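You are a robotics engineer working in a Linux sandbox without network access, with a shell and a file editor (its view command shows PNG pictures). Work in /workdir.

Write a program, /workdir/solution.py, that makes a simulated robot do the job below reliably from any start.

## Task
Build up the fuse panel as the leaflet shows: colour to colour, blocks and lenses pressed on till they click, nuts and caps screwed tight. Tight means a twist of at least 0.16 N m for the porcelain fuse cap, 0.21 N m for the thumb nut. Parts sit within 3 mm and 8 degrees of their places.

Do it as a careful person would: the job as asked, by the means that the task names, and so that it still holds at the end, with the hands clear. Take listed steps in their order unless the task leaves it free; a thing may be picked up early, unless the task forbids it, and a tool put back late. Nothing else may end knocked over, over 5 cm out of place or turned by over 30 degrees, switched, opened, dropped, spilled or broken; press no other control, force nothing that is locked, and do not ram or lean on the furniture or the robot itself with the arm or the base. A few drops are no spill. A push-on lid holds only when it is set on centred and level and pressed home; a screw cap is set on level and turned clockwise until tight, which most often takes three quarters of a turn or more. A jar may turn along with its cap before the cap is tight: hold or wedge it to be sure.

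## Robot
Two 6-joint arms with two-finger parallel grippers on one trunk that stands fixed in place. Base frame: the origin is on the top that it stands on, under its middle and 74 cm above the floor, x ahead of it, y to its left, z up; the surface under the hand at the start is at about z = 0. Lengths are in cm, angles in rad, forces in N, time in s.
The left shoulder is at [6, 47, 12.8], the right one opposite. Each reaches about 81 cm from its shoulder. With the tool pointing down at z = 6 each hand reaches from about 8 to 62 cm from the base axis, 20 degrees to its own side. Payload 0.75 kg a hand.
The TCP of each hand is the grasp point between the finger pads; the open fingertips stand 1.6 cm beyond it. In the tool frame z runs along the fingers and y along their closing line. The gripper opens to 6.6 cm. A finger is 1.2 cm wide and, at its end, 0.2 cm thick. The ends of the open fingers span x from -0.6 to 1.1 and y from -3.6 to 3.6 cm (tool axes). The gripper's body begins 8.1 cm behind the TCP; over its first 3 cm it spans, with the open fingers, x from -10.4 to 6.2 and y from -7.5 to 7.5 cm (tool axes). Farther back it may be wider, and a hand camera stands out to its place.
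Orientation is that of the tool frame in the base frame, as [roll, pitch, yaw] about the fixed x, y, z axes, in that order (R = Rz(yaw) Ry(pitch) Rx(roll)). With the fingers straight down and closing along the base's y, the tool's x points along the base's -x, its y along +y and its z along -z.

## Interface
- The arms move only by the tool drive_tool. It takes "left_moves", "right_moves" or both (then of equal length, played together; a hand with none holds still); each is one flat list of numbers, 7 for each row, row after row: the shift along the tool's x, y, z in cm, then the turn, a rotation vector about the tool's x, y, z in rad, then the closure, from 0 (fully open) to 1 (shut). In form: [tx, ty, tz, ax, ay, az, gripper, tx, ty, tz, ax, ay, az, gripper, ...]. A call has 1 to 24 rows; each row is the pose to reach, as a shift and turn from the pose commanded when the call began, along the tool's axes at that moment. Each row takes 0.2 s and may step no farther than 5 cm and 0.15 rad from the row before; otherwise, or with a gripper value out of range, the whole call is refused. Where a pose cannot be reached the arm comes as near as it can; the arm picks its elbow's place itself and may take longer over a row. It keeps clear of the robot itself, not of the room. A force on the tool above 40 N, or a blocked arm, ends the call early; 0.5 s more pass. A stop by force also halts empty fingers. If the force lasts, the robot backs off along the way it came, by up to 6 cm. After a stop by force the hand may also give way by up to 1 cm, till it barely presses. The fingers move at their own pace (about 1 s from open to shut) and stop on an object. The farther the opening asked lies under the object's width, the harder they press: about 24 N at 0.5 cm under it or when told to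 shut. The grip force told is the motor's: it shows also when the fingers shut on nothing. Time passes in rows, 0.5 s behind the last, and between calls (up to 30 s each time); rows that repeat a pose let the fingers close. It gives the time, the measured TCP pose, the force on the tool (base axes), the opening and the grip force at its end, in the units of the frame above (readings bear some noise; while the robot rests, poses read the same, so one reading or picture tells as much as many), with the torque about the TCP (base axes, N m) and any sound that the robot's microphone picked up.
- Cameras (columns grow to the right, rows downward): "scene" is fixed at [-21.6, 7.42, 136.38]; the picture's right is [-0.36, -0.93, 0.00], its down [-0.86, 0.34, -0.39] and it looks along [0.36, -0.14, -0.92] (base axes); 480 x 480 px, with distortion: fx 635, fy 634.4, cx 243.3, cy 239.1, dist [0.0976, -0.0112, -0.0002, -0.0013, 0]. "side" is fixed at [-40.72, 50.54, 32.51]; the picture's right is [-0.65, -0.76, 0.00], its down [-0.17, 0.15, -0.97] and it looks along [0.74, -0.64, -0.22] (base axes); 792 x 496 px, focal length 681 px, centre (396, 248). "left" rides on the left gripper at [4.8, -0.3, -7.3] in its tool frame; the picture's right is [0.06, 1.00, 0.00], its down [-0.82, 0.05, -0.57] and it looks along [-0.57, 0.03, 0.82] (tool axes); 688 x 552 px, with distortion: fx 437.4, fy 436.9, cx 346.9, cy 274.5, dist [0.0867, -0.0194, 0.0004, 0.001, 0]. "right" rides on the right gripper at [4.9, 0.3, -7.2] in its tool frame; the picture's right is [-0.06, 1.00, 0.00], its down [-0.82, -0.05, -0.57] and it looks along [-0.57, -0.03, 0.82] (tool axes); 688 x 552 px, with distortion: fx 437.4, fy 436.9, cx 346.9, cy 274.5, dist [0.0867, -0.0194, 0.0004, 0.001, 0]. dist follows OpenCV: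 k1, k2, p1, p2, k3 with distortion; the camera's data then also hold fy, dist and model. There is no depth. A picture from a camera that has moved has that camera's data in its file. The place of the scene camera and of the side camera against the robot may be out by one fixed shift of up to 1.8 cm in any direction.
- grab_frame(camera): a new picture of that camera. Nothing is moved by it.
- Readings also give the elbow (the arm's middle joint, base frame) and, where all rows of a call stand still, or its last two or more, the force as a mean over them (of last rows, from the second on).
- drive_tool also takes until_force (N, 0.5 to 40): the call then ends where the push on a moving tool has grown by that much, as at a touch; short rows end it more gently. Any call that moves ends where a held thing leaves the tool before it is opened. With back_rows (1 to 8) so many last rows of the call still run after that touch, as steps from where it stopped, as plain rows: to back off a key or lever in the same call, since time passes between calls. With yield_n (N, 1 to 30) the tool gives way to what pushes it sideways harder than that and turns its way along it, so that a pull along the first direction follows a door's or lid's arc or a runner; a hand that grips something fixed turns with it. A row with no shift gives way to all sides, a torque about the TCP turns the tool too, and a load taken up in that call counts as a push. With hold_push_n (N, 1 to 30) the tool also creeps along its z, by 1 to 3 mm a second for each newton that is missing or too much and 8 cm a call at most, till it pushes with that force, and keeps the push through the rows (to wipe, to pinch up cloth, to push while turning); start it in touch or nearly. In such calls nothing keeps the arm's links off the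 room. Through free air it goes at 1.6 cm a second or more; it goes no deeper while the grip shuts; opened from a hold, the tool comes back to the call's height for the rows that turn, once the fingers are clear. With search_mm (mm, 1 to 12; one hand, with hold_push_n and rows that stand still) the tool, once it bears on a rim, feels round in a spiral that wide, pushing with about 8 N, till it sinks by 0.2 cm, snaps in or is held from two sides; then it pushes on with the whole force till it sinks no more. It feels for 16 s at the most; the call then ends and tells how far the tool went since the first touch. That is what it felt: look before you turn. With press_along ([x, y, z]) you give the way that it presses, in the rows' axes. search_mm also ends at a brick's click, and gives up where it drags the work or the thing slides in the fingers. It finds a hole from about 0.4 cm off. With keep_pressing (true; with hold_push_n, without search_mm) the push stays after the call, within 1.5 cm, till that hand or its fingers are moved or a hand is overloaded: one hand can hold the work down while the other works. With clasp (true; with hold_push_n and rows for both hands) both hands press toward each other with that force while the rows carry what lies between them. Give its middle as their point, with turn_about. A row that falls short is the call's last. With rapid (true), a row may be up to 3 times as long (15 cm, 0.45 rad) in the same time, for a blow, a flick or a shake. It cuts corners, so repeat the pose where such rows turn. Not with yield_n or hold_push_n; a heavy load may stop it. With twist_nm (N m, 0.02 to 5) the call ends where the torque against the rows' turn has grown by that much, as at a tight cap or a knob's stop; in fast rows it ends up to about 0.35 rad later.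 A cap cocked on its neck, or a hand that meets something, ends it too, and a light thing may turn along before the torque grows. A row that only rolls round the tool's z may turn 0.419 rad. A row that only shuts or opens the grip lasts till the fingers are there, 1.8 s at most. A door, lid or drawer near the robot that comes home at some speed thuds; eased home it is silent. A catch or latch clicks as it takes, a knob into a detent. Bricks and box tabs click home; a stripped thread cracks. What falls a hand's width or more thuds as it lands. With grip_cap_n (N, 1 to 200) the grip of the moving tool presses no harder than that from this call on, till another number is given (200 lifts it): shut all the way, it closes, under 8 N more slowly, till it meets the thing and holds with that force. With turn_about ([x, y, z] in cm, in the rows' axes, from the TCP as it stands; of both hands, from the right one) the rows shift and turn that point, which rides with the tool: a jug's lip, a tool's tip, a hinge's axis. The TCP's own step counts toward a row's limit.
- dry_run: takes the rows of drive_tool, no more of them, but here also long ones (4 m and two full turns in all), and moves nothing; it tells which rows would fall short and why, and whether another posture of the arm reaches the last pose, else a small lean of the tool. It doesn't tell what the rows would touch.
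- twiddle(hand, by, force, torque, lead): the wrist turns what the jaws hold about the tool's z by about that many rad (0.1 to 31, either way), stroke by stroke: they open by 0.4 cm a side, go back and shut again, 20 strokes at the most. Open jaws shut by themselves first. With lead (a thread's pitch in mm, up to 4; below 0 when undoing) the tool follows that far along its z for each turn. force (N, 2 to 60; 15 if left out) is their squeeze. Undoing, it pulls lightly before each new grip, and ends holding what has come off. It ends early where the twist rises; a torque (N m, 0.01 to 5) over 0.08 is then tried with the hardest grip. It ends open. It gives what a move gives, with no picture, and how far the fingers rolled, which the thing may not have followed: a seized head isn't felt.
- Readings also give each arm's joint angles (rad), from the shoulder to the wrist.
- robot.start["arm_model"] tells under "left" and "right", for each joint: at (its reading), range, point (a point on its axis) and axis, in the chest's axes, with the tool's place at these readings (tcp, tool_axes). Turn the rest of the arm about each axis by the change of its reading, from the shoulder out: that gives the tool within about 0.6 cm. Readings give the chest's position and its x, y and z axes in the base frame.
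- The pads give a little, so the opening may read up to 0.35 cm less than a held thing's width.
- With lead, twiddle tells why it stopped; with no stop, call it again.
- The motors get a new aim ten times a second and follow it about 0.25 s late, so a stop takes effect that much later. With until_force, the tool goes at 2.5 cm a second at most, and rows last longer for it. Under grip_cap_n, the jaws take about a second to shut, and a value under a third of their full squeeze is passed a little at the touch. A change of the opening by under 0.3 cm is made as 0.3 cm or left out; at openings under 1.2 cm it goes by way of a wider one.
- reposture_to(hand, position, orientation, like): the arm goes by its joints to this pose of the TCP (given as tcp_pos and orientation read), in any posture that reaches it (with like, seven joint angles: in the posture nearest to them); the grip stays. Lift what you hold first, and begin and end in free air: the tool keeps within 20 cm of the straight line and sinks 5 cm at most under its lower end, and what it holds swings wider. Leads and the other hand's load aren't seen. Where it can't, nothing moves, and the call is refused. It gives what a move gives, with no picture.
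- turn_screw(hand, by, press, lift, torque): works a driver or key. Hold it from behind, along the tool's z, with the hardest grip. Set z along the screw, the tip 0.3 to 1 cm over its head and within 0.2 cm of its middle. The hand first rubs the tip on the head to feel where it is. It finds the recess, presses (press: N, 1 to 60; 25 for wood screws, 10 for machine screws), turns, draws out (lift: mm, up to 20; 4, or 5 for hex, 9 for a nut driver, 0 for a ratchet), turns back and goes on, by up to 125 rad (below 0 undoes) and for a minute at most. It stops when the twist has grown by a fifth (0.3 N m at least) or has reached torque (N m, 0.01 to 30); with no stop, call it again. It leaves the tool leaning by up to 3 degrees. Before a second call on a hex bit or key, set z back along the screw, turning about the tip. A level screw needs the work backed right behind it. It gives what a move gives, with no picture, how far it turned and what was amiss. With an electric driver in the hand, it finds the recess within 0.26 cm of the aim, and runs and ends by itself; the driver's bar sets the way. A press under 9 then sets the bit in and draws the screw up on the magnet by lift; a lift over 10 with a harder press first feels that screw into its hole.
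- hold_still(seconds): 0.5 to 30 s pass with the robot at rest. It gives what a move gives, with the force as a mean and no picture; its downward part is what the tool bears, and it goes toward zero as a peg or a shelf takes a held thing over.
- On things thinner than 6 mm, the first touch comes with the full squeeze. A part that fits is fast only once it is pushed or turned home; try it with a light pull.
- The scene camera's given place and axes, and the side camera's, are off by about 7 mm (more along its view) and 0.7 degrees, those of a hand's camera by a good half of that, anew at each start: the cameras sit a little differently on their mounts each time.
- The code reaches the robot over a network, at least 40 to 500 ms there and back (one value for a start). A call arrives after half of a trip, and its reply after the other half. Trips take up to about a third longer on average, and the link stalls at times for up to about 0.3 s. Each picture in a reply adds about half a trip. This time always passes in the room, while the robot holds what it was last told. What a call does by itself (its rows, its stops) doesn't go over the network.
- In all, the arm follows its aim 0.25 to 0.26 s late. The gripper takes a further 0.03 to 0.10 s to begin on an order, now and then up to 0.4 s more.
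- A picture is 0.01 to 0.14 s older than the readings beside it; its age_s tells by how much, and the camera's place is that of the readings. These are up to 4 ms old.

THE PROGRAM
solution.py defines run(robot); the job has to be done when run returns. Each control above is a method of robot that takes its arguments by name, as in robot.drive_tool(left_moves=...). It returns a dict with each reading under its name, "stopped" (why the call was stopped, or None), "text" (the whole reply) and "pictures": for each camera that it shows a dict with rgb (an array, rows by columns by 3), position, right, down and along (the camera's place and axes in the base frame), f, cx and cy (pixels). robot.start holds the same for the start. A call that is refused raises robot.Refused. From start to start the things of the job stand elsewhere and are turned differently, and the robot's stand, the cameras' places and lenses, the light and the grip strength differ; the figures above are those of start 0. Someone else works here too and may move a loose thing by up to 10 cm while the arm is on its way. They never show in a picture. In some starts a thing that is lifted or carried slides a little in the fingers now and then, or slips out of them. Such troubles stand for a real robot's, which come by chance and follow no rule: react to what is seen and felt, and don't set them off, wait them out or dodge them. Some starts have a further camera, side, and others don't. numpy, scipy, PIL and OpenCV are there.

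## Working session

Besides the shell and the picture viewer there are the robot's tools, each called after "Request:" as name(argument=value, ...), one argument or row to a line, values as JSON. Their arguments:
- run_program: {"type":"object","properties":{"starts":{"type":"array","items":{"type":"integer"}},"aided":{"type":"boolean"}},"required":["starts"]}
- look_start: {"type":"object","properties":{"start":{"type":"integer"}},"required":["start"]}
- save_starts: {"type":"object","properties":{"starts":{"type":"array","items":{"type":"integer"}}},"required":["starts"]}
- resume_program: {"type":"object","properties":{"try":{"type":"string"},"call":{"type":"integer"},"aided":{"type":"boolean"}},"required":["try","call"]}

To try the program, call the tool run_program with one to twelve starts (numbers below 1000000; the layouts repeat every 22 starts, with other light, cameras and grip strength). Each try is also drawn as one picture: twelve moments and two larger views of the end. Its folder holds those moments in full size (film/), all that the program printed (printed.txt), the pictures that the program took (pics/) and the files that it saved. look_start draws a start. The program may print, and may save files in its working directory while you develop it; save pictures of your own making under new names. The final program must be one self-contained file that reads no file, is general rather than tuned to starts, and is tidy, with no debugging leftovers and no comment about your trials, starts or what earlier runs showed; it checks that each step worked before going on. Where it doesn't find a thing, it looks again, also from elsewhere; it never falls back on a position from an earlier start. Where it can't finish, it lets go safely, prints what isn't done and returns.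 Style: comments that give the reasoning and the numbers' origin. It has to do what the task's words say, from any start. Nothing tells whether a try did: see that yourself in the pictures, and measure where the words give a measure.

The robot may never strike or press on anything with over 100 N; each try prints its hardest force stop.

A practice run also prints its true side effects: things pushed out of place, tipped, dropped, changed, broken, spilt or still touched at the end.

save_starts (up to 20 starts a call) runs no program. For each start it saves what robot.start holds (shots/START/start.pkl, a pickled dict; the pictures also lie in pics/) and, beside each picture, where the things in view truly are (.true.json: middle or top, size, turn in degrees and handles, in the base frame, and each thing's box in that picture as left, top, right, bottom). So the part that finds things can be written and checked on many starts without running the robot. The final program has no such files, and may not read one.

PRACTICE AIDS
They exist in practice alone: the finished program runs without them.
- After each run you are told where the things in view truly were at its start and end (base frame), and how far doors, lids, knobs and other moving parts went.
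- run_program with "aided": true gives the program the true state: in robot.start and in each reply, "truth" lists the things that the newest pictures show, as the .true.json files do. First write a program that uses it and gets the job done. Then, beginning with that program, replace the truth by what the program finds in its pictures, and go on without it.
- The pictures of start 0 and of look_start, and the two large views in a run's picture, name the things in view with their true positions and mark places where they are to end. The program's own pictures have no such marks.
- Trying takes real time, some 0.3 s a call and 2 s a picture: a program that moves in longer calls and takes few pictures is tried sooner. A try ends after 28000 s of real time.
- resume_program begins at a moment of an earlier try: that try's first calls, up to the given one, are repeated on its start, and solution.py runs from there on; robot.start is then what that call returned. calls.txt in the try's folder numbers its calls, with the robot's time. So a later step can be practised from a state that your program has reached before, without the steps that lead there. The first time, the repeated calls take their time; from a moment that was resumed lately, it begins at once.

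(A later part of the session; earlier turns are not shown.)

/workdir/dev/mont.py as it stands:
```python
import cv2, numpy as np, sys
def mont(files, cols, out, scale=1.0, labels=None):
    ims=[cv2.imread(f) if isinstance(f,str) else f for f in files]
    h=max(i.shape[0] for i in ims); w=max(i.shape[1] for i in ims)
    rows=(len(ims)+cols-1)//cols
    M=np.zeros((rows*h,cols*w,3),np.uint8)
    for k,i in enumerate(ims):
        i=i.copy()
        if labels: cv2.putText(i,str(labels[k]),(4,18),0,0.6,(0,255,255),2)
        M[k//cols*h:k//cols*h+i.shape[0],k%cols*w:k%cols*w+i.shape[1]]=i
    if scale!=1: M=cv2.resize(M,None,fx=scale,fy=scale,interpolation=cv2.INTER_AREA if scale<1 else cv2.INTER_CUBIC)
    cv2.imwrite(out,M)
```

View /workdir/v/m1.png

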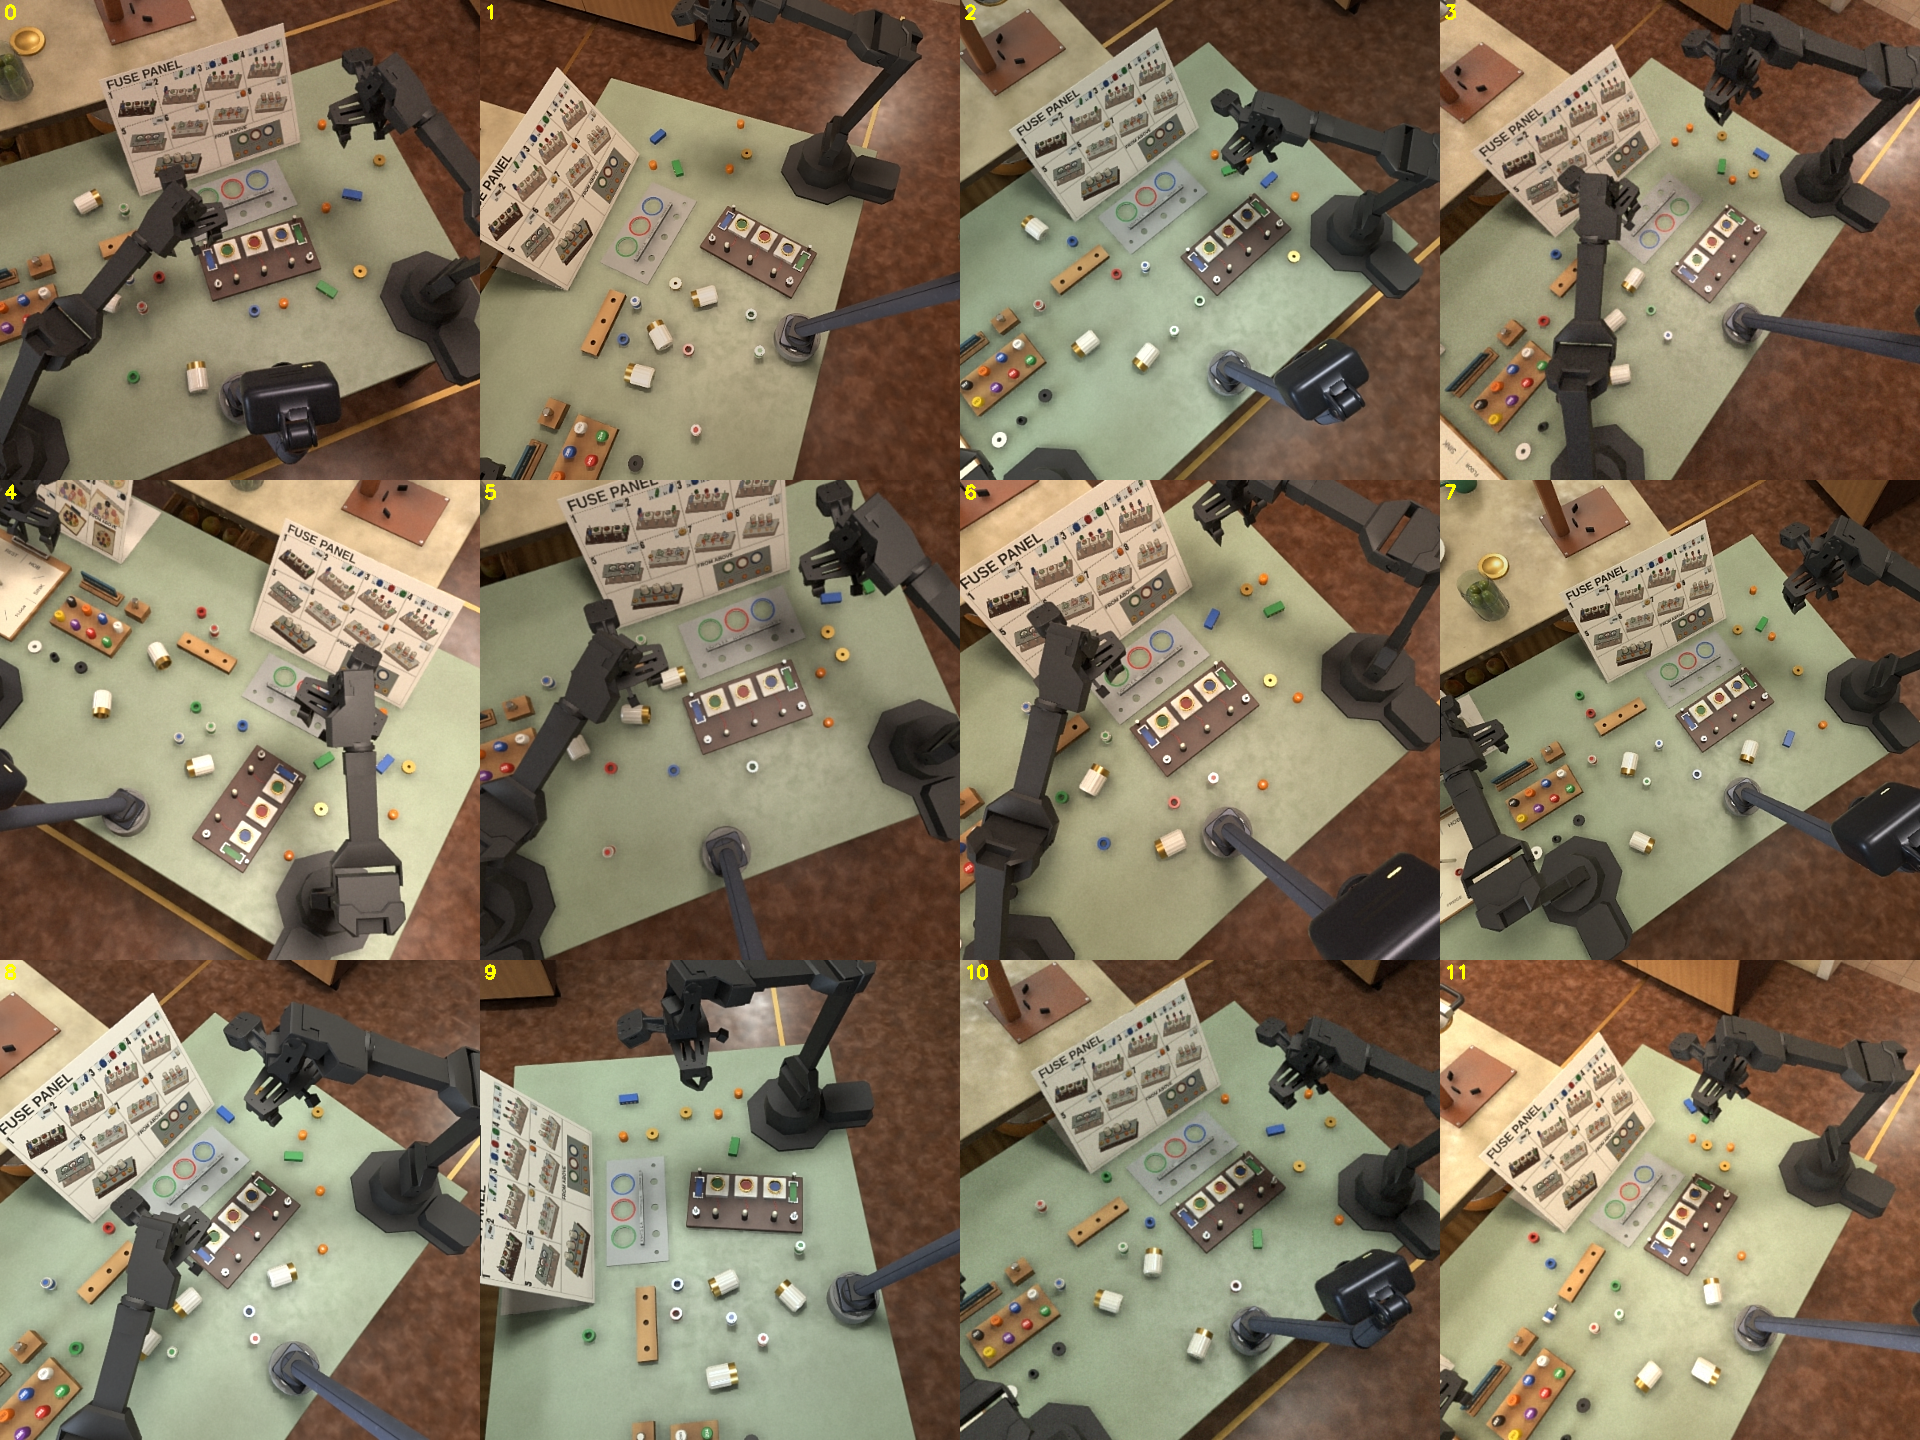

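View /workdir/v/m2.png

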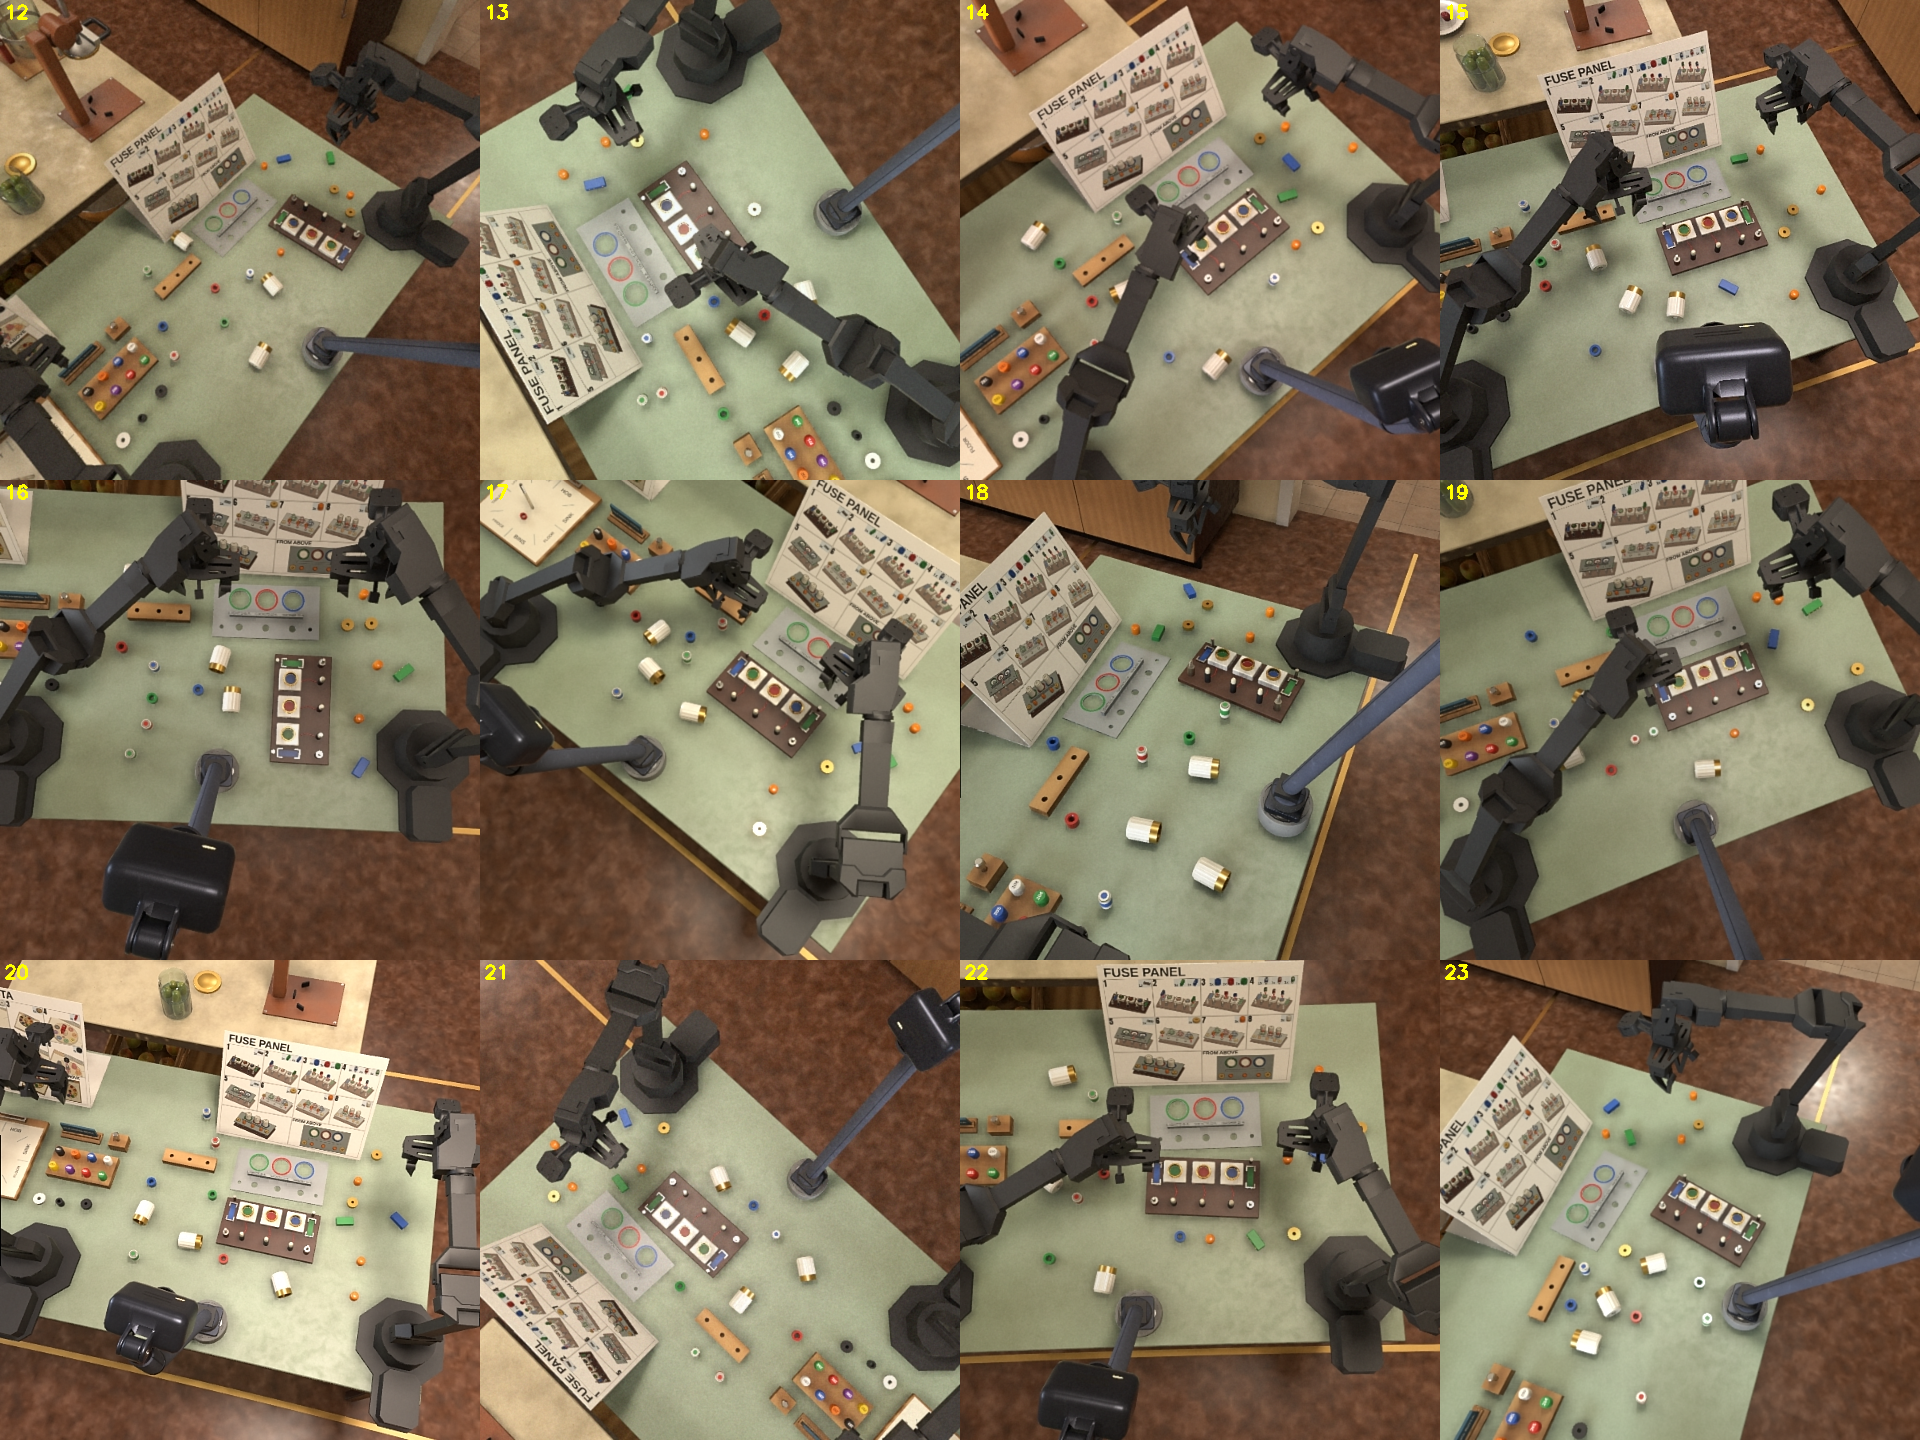

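```bash
cd /workdir; python3 - <<'E'
import json,glob,pickle
for i in range(22):
    T={}
    for f in glob.glob(f'shots/{i}/pics/*.true.json'):
        for t in json.load(open(f))['things']:
            T[(t['name'],tuple(t['centre']))]=t
    s=pickle.load(open(f'shots/{i}/start.pkl','rb'))
    print('==',i,'L',s['left_tcp_pos'],'R',s['right_tcp_pos'],'sh',s['arm_model']['left']['point'][1],s['chest position'])
    print('; '.join(f"{k[0].replace('fuse ','').replace('gauge ','').replace('terminal ','').replace('porcelain ','').replace('cartridge','cart')} {t['centre'][0]:.0f},{t['centre'][1]:.0f}"+(f" y{t['yaw']:.0f}" if 'panel' in k[0] or 'plate' in k[0] or t['tilt'] else '')+(f" t{t['tilt']}" if t['tilt'] not in (0,90) or (t['tilt']==90 and 'cap' not in k[0] and 'block' not in k[0]) or (t['tilt']==0 and ('cap' in k[0] or 'block' in k[0])) else '') for k,t in sorted(T.items())))
E
```

```text
== 0 L [28.78, 0.08, 21.38] R [33.35, -37.45, 32.51] sh [6.0, 47.0, 0.0] [0.0, 0.02, 12.79]
blue cart 34,14; blue ring 17,-9; blue block 36,-42 y-34; cover plate 45,-16 y-89; panel 28,-15 y-94; green cart 50,10; green ring 13,20; green block 16,-26 y-56; lamp lens 16,-16; lamp lens 34,-34; lamp lens 56,-43; cap 31,21 y-132; red cart 26,14; red ring 32,8; thumb nut 17,-35; thumb nut 42,-52
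== 1 L [39.46, 46.96, 20.23] R [30.92, -42.6, 31.7] sh [6.0, 47.0, 0.0] [-0.01, 0.02, 12.81]
blue cart 37,5; blue ring 37,13; blue block 52,-42 y157; cover plate 43,-14 y-97; panel 15,-18 y168; green cart 7,6; green ring 11,-2; green block 43,-34 y-142; lamp lens 30,-39; lamp lens 32,-54; lamp lens 50,-33; cap 30,19 y-175; red cart 14,25; red ring 22,10; thumb nut 27,-45; thumb nut 31,-3
== 2 L [39.63, 46.87, 28.22] R [28.53, -30.62, 28.94] sh [6.0, 47.0, 0.0] [-0.0, 0.01, 12.79]
blue cart 32,-1; blue ring 50,8; blue block 30,-41 y4; cover plate 45,-14 y-89; panel 23,-23 y-88; green cart 16,4; green ring 18,-6; green block 39,-36 y-19; lamp lens 23,-43; lamp lens 39,-41; lamp lens 45,-35; cap 27,21 y-90; red cart 41,24; red ring 36,5; thumb nut 11,-31; thumb nut 44,-45
== 3 L [34.99, 3.95, 21.51] R [30.14, -29.06, 33.37] sh [6.0, 47.0, 0.0] [-0.01, -0.01, 12.8]
blue cart 13,14; blue ring 50,16; blue block 24,-45 y-88; cover plate 36,-10 y88; panel 16,-12 y-91; green cart 27,27; green ring 20,12; green block 31,-34 y30; lamp lens 26,-33; lamp lens 47,-39; lamp lens 48,-32; cap 29,9 y-85; red cart 36,19; red ring 40,30; thumb nut 22,-38; thumb nut 38,-43
== 4 L [39.45, 47.18, 20.19] R [27.64, -31.55, 34.43] sh [6.0, 47.0, 0.0] [-0.0, 0.01, 12.79]
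blue cart 20,-1; blue ring 31,-11; blue block 40,-44 y-102; cover plate 44,-20 y-90; panel 15,-23 y177; green cart 26,-6; green ring 29,1; green block 33,-32 y-117; lamp lens 10,-35; lamp lens 30,-51; lamp lens 51,-38; cap 36,15 y61; red cart 48,7; red ring 52,13; thumb nut 23,-36; thumb nut 42,-49
== 5 L [34.8, 5.33, 21.38] R [38.86, -34.57, 25.71] sh [6.0, 47.0, 0.0] [0.01, -0.01, 12.79]
blue cart 47,24; blue ring 20,5; blue block 45,-42 y165; cover plate 44,-20 y-88; panel 28,-15 y-90; green cart 49,2; green ring 15,-11; green block 45,-50 y-89; lamp lens 18,-30; lamp lens 29,-33; lamp lens 50,-47; cap 34,9 y68; red cart 8,23; red ring 25,18; thumb nut 31,-39; thumb nut 37,-38
== 6 L [35.08, 3.35, 21.38] R [43.52, -37.06, 21.69] sh [6.0, 47.0, 0.0] [-0.0, -0.01, 12.8]
blue cart 47,16; blue ring 14,21; blue block 39,-29 y24; cover plate 40,-10 y-90; panel 23,-11 y-91; green cart 32,7; green ring 28,22; green block 32,-42 y-13; lamp lens 3,-12; lamp lens 12,-31; lamp lens 39,-45; cap 26,14 y112; red cart 10,-5; red ring 12,4; thumb nut 19,-29; thumb nut 40,-40
== 7 L [39.44, 46.91, 20.18] R [27.37, -31.72, 33.41] sh [6.0, 47.0, 0.0] [0.02, 0.0, 12.79]
blue cart 24,11; blue ring 12,7; blue block 6,-21 y-146; cover plate 40,-10 y-90; panel 24,-11 y-88; green cart 17,20; green ring 50,23; green block 40,-36 y-154; lamp lens 4,-31; lamp lens 35,-36; lamp lens 51,-40; cap 24,21 y-42; red cart 31,29; red ring 44,23; thumb nut 22,-36; thumb nut 42,-28
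== 8 L [28.69, 0.93, 21.39] R [29.88, -29.3, 34.46] sh [6.0, 47.0, 0.0] [-0.01, 0.01, 12.79]
blue cart 50,21; blue ring 14,-2; blue block 50,-36 y86; cover plate 45,-18 y-94; panel 27,-16 y-90; green cart 21,14; green ring 37,26; green block 30,-38 y127; lamp lens 10,-24; lamp lens 20,-35; lamp lens 32,-44; cap 14,-13 y59; red cart 10,1; red ring 50,4; thumb nut 33,-51; thumb nut 48,-46
== 9 L [39.45, 47.07, 20.2] R [28.37, -36.57, 34.47] sh [6.0, 47.0, 0.0] [-0.0, -0.0, 12.8]
blue cart 26,2; blue ring 36,-6; blue block 45,-55 y-88; cover plate 44,-25 y-90; panel 20,-24 y171; green cart 9,-12; green ring 55,2; green block 21,-39 y164; lamp lens 18,-54; lamp lens 24,-48; lamp lens 47,-44; cap 13,-2 y128; red cart 20,7; red ring 37,-0; thumb nut 32,-49; thumb nut 40,-44
== 10 L [39.46, 46.98, 20.21] R [26.59, -32.38, 33.97] sh [6.0, 47.0, 0.0] [-0.01, 0.0, 12.79]
blue cart 35,27; blue ring 35,2; blue block 35,-39 y155; cover plate 44,-16 y-89; panel 28,-17 y-88; green cart 33,11; green ring 51,3; green block 16,-16 y-129; lamp lens 7,-34; lamp lens 38,-53; lamp lens 50,-35; cap 26,7 y138; red cart 54,19; red ring 10,-4; thumb nut 24,-36; thumb nut 28,-51
== 11 L [39.48, 46.87, 20.24] R [30.22, -28.99, 34.23] sh [6.0, 47.0, 0.0] [-0.01, 0.0, 12.81]
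blue cart 43,24 y5 t90; blue ring 51,14; blue block 48,-46 y-114; cover plate 44,-13 y-92; panel 27,-15 y-89; green cart 28,15; green ring 34,10; green block 41,-46 y177; lamp lens 12,-14; lamp lens 30,-40; lamp lens 41,-37; cap 5,14 y5; red cart 32,21; red ring 59,11; thumb nut 29,-34; thumb nut 36,-37
== 12 L [39.44, 47.12, 20.2] R [26.64, -35.91, 33.86] sh [6.0, 47.0, 0.0] [0.01, 0.01, 12.8]
blue cart 27,-3; blue ring 36,24; blue block 47,-42 y148; cover plate 44,-15 y-90; panel 22,-27 y6; green cart 50,16; green ring 24,12; green block 35,-52 y-133; lamp lens 22,-45; lamp lens 26,-15; lamp lens 50,-35; cap 50,2 y-176; red cart 27,27; red ring 32,7; thumb nut 18,-39; thumb nut 27,-43
== 13 L [28.77, -0.73, 21.38] R [31.46, -34.38, 27.57] sh [6.0, 47.0, 0.0] [-0.01, -0.01, 12.8]
blue cart 50,1; blue ring 34,2; blue block 42,-34 y-107; cover plate 44,-15 y-90; panel 28,-15 y-86; green cart 57,12; green ring 45,23; green block 26,-49 y108; lamp lens 15,-31; lamp lens 35,-42; lamp lens 47,-40; cap 26,23 y-165; red cart 53,13; red ring 26,11; thumb nut 15,-10; thumb nut 29,-38
== 14 L [28.74, 1.19, 21.44] R [36.35, -38.79, 25.53] sh [6.0, 47.0, 0.0] [-0.0, 0.01, 12.8]
blue cart 14,-16; blue ring 16,14; blue block 33,-40 y-92; cover plate 44,-18 y-91; panel 28,-15 y-90; green cart 49,2; green ring 49,19; green block 27,-33 y-22; lamp lens 17,-26; lamp lens 26,-54; lamp lens 41,-46; cap 8,7 y99; red cart 28,24; red ring 37,19; thumb nut 16,-33; thumb nut 43,-38
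== 15 L [28.73, 1.86, 23.57] R [38.95, -39.31, 24.07] sh [6.0, 47.0, 0.0] [-0.0, 0.0, 12.8]
blue cart 50,25; blue ring 9,17; blue block 14,-18 y132; cover plate 44,-15 y-90; panel 28,-19 y-90; green cart 49,4; green ring 35,24; green block 48,-34 y174; lamp lens 7,-32; lamp lens 32,-51; lamp lens 49,-41; cap 13,-4 y156; red cart 37,20; red ring 28,24; thumb nut 23,-37; thumb nut 28,-42
== 16 L [35.08, 3.19, 21.48] R [32.03, -26.93, 29.23] sh [6.0, 47.0, 0.0] [0.0, -0.02, 12.8]
blue cart 24,16; blue ring 19,6; blue block 2,-33 y59; cover plate 40,-10 y-90; panel 16,-19 y-1; green cart 3,20; green ring 17,16; green block 25,-43 y-140; lamp lens 14,-33; lamp lens 27,-37; lamp lens 44,-34; cap 17,-2 y178; red cart 10,17; red ring 29,24; thumb nut 36,-30; thumb nut 37,-35
== 17 L [35.16, 2.92, 21.4] R [30.4, -28.8, 31.02] sh [6.0, 47.0, 0.0] [0.01, -0.0, 12.81]
blue cart 8,15; blue ring 30,11; blue block 34,-38 y57; cover plate 45,-15 y-91; panel 28,-14 y-91; green cart 25,8; green ring 46,24; green block 36,-44 y-27; lamp lens 13,-28; lamp lens 45,-45; lamp lens 48,-41; cap 16,-2 y116; red cart 37,7; red ring 26,25; thumb nut 4,-30; thumb nut 25,-34
== 18 L [39.59, 46.81, 25.83] R [36.4, -39.58, 26.52] sh [6.0, 47.0, 0.0] [0.01, -0.01, 12.78]
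blue cart 22,29; blue ring 49,4; blue block 44,-53 y-135; cover plate 45,-16 y-91; panel 20,-28 y175; green cart 19,-17; green ring 24,-8; green block 44,-35 y-173; lamp lens 21,-53; lamp lens 23,-42; lamp lens 50,-34; cap 22,15 y11; red cart 30,0; red ring 36,18; thumb nut 37,-49; thumb nut 38,-40
== 19 L [28.77, -0.04, 21.4] R [34.97, -31.44, 29.67] sh [6.0, 47.0, 0.0] [-0.0, 0.02, 12.79]
blue cart 33,22; blue ring 55,21; blue block 34,-34 y-122; cover plate 44,-15 y-90; panel 29,-14 y-90; green cart 23,2; green ring 50,3; green block 38,-46 y11; lamp lens 16,-16; lamp lens 43,-38; lamp lens 46,-34; cap 10,-7 y73; red cart 22,6; red ring 18,14; thumb nut 16,-35; thumb nut 20,-49
== 20 L [39.6, 47.13, 27.42] R [38.52, -42.68, 28.08] sh [6.0, 47.0, 0.0] [0.0, -0.0, 12.79]
blue cart 58,15; blue ring 34,25; blue block 38,-44 y140; cover plate 44,-10 y-89; panel 28,-10 y-90; green cart 12,22; green ring 34,7; green block 34,-30 y-167; lamp lens 15,-35; lamp lens 24,-35; lamp lens 47,-31; cap 25,24 y-8; red cart 49,10; red ring 17,0; thumb nut 40,-31; thumb nut 56,-35
== 21 L [39.43, 46.85, 20.22] R [31.02, -34.11, 32.55] sh [6.0, 47.0, 0.0] [-0.02, 0.01, 12.8]
blue cart 16,4; blue ring 14,-5; blue block 20,-45 y155; cover plate 45,-23 y86; panel 28,-13 y-89; green cart 50,9; green ring 42,-5; green block 34,-34 y170; lamp lens 27,-33; lamp lens 38,-53; lamp lens 42,-42; cap 15,-16 y-115; red cart 50,17; red ring 30,24; thumb nut 15,-36; thumb nut 47,-44
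```

```bash
cd /workdir/dev; python3 -c "
from mont import *
mont([f'../shots/{i}/pics/000_side.png' for i in range(6)],2,'../v/m1.png',labels=list(range(12)))
"
```

```text
(no output)
```

View /workdir/v/m1.png

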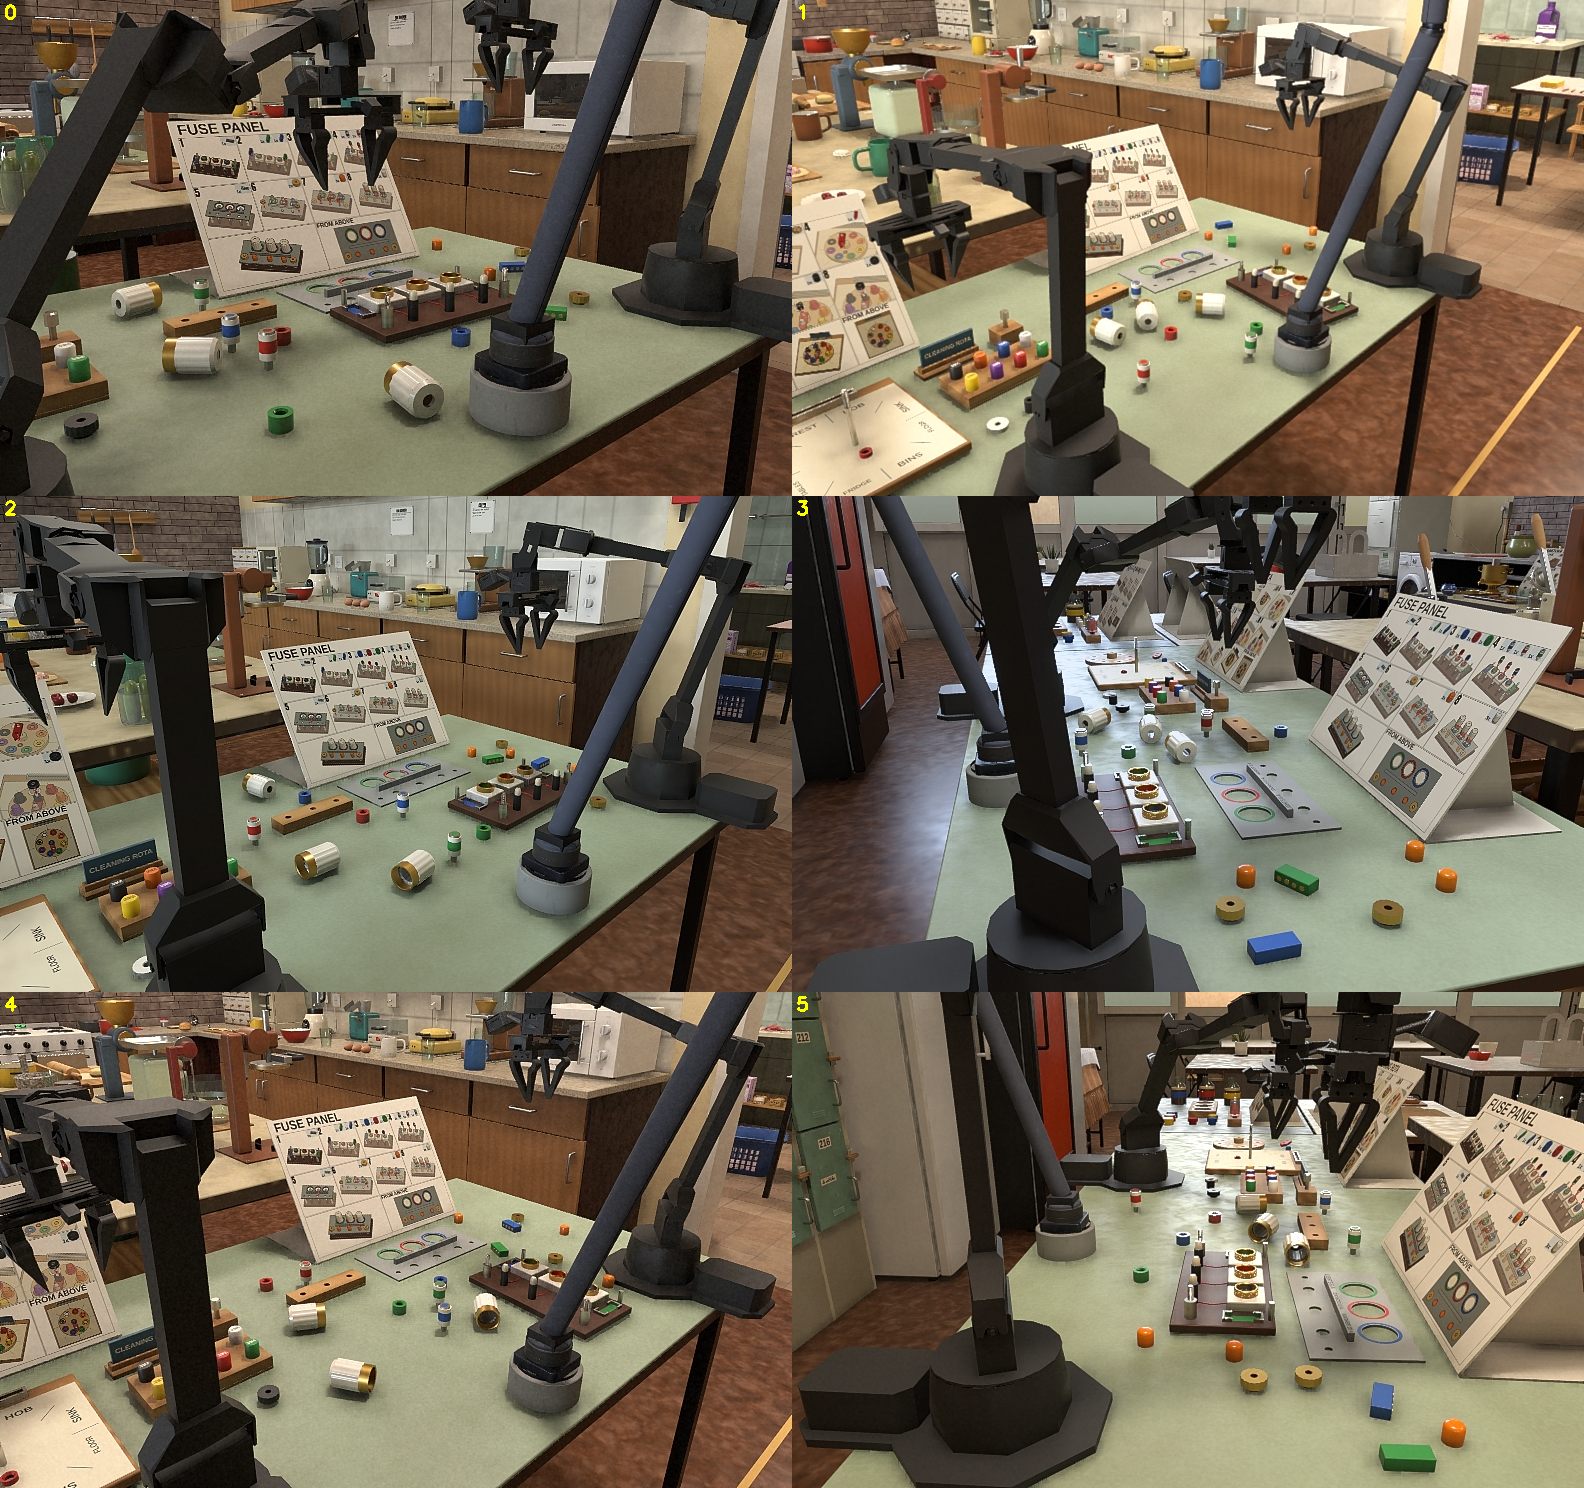

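```bash
cd /workdir; cat > solution.py <<'E'
import numpy as np, time, pickle
from scipy.spatial.transform import Rotation as Rot
def Rof(o): return Rot.from_euler('xyz',o).as_matrix()
DOWN=np.diag([-1.,1,-1])
def Rz(a): return Rot.from_rotvec([0,0,a]).as_matrix()
def Ry(a): return Rot.from_rotvec([0,a,0]).as_matrix()
def run(robot):
    s=robot.start
    cmd={h:[np.array(s[h+'_tcp_pos']),Rof(s[h+'_orientation'])] for h in('left','right')}
    print([a for a in dir(robot) if not a.startswith('_')])
    def go(h,p,R,g=0,**kw):
        p0,R0=cmd[h]
        d=R0.T@(np.array(p)-p0); w=Rot.from_matrix(R0.T@R).as_rotvec()
        n=int(max(np.linalg.norm(d)/3,np.linalg.norm(w)/0.14))+1
        rows=[]
        for i in range(1,n+1): rows+=list(d*i/n)+list(w*i/n)+[g]
        t=time.time()
        r=robot.drive_tool(**{h+'_moves':[float(x) for x in rows]},**kw)
        cmd[h]=[np.array(p,float),R]
        print('->',p,Rot.from_matrix(R).as_euler('xyz').round(3),'dt',time.time()-t,list(r['pictures']))
        print(r['text']); print({k:v for k,v in r.items() if k not in('text','pictures')})
        return r
    def pic(c):
        t=time.time()
        r=robot.grab_frame(camera=c); print('pic',time.time()-t,r['text'],list(r.keys()))
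    go('left',[30,20,25],DOWN)
    go('right',[38,-25,28],Ry(-0.3)@DOWN)
    pic('right')
    go('right',[50,-25,24],Ry(-0.4)@DOWN)
    pic('right')
    go('right',[50,-12,24],Ry(-0.4)@DOWN)
    pic('right')
    go('right',[50,-3,24],Ry(-0.4)@DOWN)
    pic('right')
    go('right',[48,-3,14],Ry(-0.4)@DOWN)
    pic('right')
    go('right',[48,-22,14],Ry(-0.4)@DOWN)
    pic('right')
    go('right',[26,-14,18],Ry(0.4)@DOWN)
    pic('right')
    pic('scene');pic('side')
    print(robot.dry_run(right_moves=[0,0,5,0,0,0,0,-60,0,0,0,0,0,0]))
E
```

```text
(no output)
```

Request:
run_program(
  starts=[0],
  aided=true,
)

```text
start 0: the program ran to its end; ended at 18 s after 18 calls; force stops 0; side effects: none; picture: runs/003_start0/film.png
truly, at the start (base frame, cm): fuse panel middle [28.4, -14.6, 3.0], turned -94.0 degrees; cover plate middle [44.7, -15.5, 0.9], turned -89.0 degrees; green gauge ring middle [12.7, 20.1, 0.9], turned 85.0 degrees; green fuse cartridge middle [50.2, 10.4, 2.4], turned 116.0 degrees; red gauge ring middle [32.1, 8.2, 0.9], turned 140.0 degrees; red fuse cartridge middle [25.9, 13.7, 2.4], turned 26.0 degrees; blue gauge ring middle [16.9, -9.1, 0.9], turned -59.0 degrees; blue fuse cartridge middle [33.5, 14.5, 2.4], turned -45.0 degrees; blue terminal block middle [35.5, -41.7, 0.8], turned -34.0 degrees; green terminal block middle [15.8, -26.2, 0.8], turned -56.0 degrees; thumb nut middle [41.6, -51.7, 0.8], turned 23.0 degrees; thumb nut middle [16.9, -34.9, 0.8], turned -18.0 degrees; lamp lens middle [16.2, -15.9, 1.1], turned -72.0 degrees; lamp lens middle [34.5, -34.4, 1.1], turned 15.0 degrees; lamp lens middle [56.2, -42.9, 1.1], turned -95.0 degrees; porcelain fuse cap middle [30.8, 20.7, 2.1], turned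 -132.0 degrees
truly, at the end (base frame, cm): fuse panel middle [28.4, -14.6, 3.0], turned -94.0 degrees; cover plate middle [44.7, -15.5, 0.9], turned -89.0 degrees; green gauge ring middle [12.7, 20.1, 0.9], turned 85.0 degrees; green fuse cartridge middle [50.2, 10.4, 2.4], turned 116.0 degrees; red gauge ring middle [32.1, 8.2, 0.9], turned 140.0 degrees; red fuse cartridge middle [25.9, 13.7, 2.4], turned 26.0 degrees; blue gauge ring middle [16.9, -9.1, 0.9], turned -59.0 degrees; blue fuse cartridge middle [33.5, 14.5, 2.4], turned -45.0 degrees; blue terminal block middle [35.5, -41.7, 0.8], turned -34.0 degrees; green terminal block middle [15.8, -26.2, 0.8], turned -56.0 degrees; thumb nut middle [41.6, -51.7, 0.8], turned 23.0 degrees; thumb nut middle [16.9, -34.9, 0.8], turned -18.0 degrees; lamp lens middle [16.2, -15.9, 1.1], turned -72.0 degrees; lamp lens middle [34.5, -34.4, 1.1], turned 15.0 degrees; lamp lens middle [56.2, -42.9, 1.1], turned -95.0 degrees; porcelain fuse cap middle [30.8, 20.7, 2.1], turned -132.0 degrees
tures']
{'stopped': None, 'text': 'right hand would fall short: row 2 (row 2: the arm is stretched; short by 31.8 cm and 0.0 rad; no clear posture reaches the last pose from here)', 'right hand would fall short': 'row 2 (row 2: the arm is stretched; short by 31.8 cm and 0.0 rad; no clear posture reaches the last pose from here)', 'truth': [{'name': 'fuse panel', 'centre': [28.4, -14.6, 3.0], 'size': [26.0, 13.6, 6.0], 'yaw': -94.0, 'tilt': 0, 'foot_top_z': [0.0, 6.0]}, {'name': 'cover plate', 'centre': [44.7, -15.5, 0.9], 'size': [26.0, 13.6, 1.7], 'yaw': -89.0, 'tilt': 0, 'foot_top_z': [0.0, 1.7]}, {'name': 'green gauge ring', 'centre': [12.7, 20.1, 0.9], 'size': [2.5, 2.5, 1.8], 'yaw': 85.0, 'tilt': 0, 'foot_top_z': [0.0, 1.8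]}, {'name': 'green fuse cartridge', 'centre': [50.2, 10.4, 2.4], 'size': [2.1, 2.1, 4.8], 'yaw': 116.0, 'tilt': 0, 'foot_top_z': [0.0, 4.8]}, {'name': 'red gauge ring', 'centre': [32.1, 8.2, 0.9], 'size': [2.5, 2.5, 1.8], 'yaw': 140.0, 'tilt': 0, 'foot_top_z': [0.0, 1.8]}, {'name': 'red fuse cartridge', 'centre': [25.9, 13.7, 2.4], 'size': [2.1, 2.1, 4.8], 'yaw': 26.0, 'tilt': 0, 'foot_top_z': [0.0, 4.8]}, {'name': 'blue gauge ring', 'centre': [16.9, -9.1, 0.9], 'size': [2.5, 2.5, 1.8], 'yaw': -59.0, 'tilt': 0, 'foot_top_z': [0.0, 1.8]}, {'name': 'blue fuse cartridge', 'centre': [33.5, 14.5, 2.4], 'size': [2.1, 2.1, 4.8], 'yaw': -45.0, 'tilt': 0, 'foot_top_z': [0.0, 4.8]}, {'name': 'blue terminal block', 'centre': [35.5, -41.7, 0.8], 'size': [1.5, 4.6, 2.1], 'yaw': -34.0, 'tilt': 90, 'foot_top_z': [0.0, 1.5]}, {'name': 'green terminal block', 'centre': [15.8, -26.2, 0.8], 'size': [1.5, 4.6, 2.1], 'yaw': -56.0, 'tilt': 90, 'foot_top_z': [0.0, 1.5]}, {'name': 'thumb nut', 'centre': [41.6, -51.7, 0.8], 'size': [3.0, 3.0, 1.5], 'yaw': 23.0, 'tilt': 0, 'foot_top_z': [0.0, 1.5]}, {'name': 'thumb nut', 'centre': [16.9, -34.9, 0.8], 'size': [3.0, 3.0, 1.5], 'yaw': -18.0, 'tilt': 0, 'foot_top_z': [0.0, 1.5]}, {'name': 'lamp lens', 'centre': [16.2, -15.9, 1.1], 'size': [2.1, 2.1, 2.1], 'yaw': -72.0, 'tilt': 0, 'foot_top_z': [0.0, 2.1]}, {'name': 'lamp lens', 'centre': [34.5, -34.4, 1.1], 'size': [2.1, 2.1, 2.1], 'yaw': 15.0, 'tilt': 0, 'foot_top_z': [0.0, 2.1]}, {'name': 'lamp lens', 'centre': [56.2, -42.9, 1.1], 'size': [2.1, 2.1, 2.1], 'yaw': -95.0, 'tilt': 0, 'foot_top_z': [0.0, 2.1]}, {'name': 'porcelain fuse cap', 'centre': [30.8, 20.7, 2.1], 'size': [4.2, 4.2, 5.8], 'yaw': -132.0, 'tilt': 90, 'foot_top_z': [0.0, 4.2]}], 'pictures': {}}
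```

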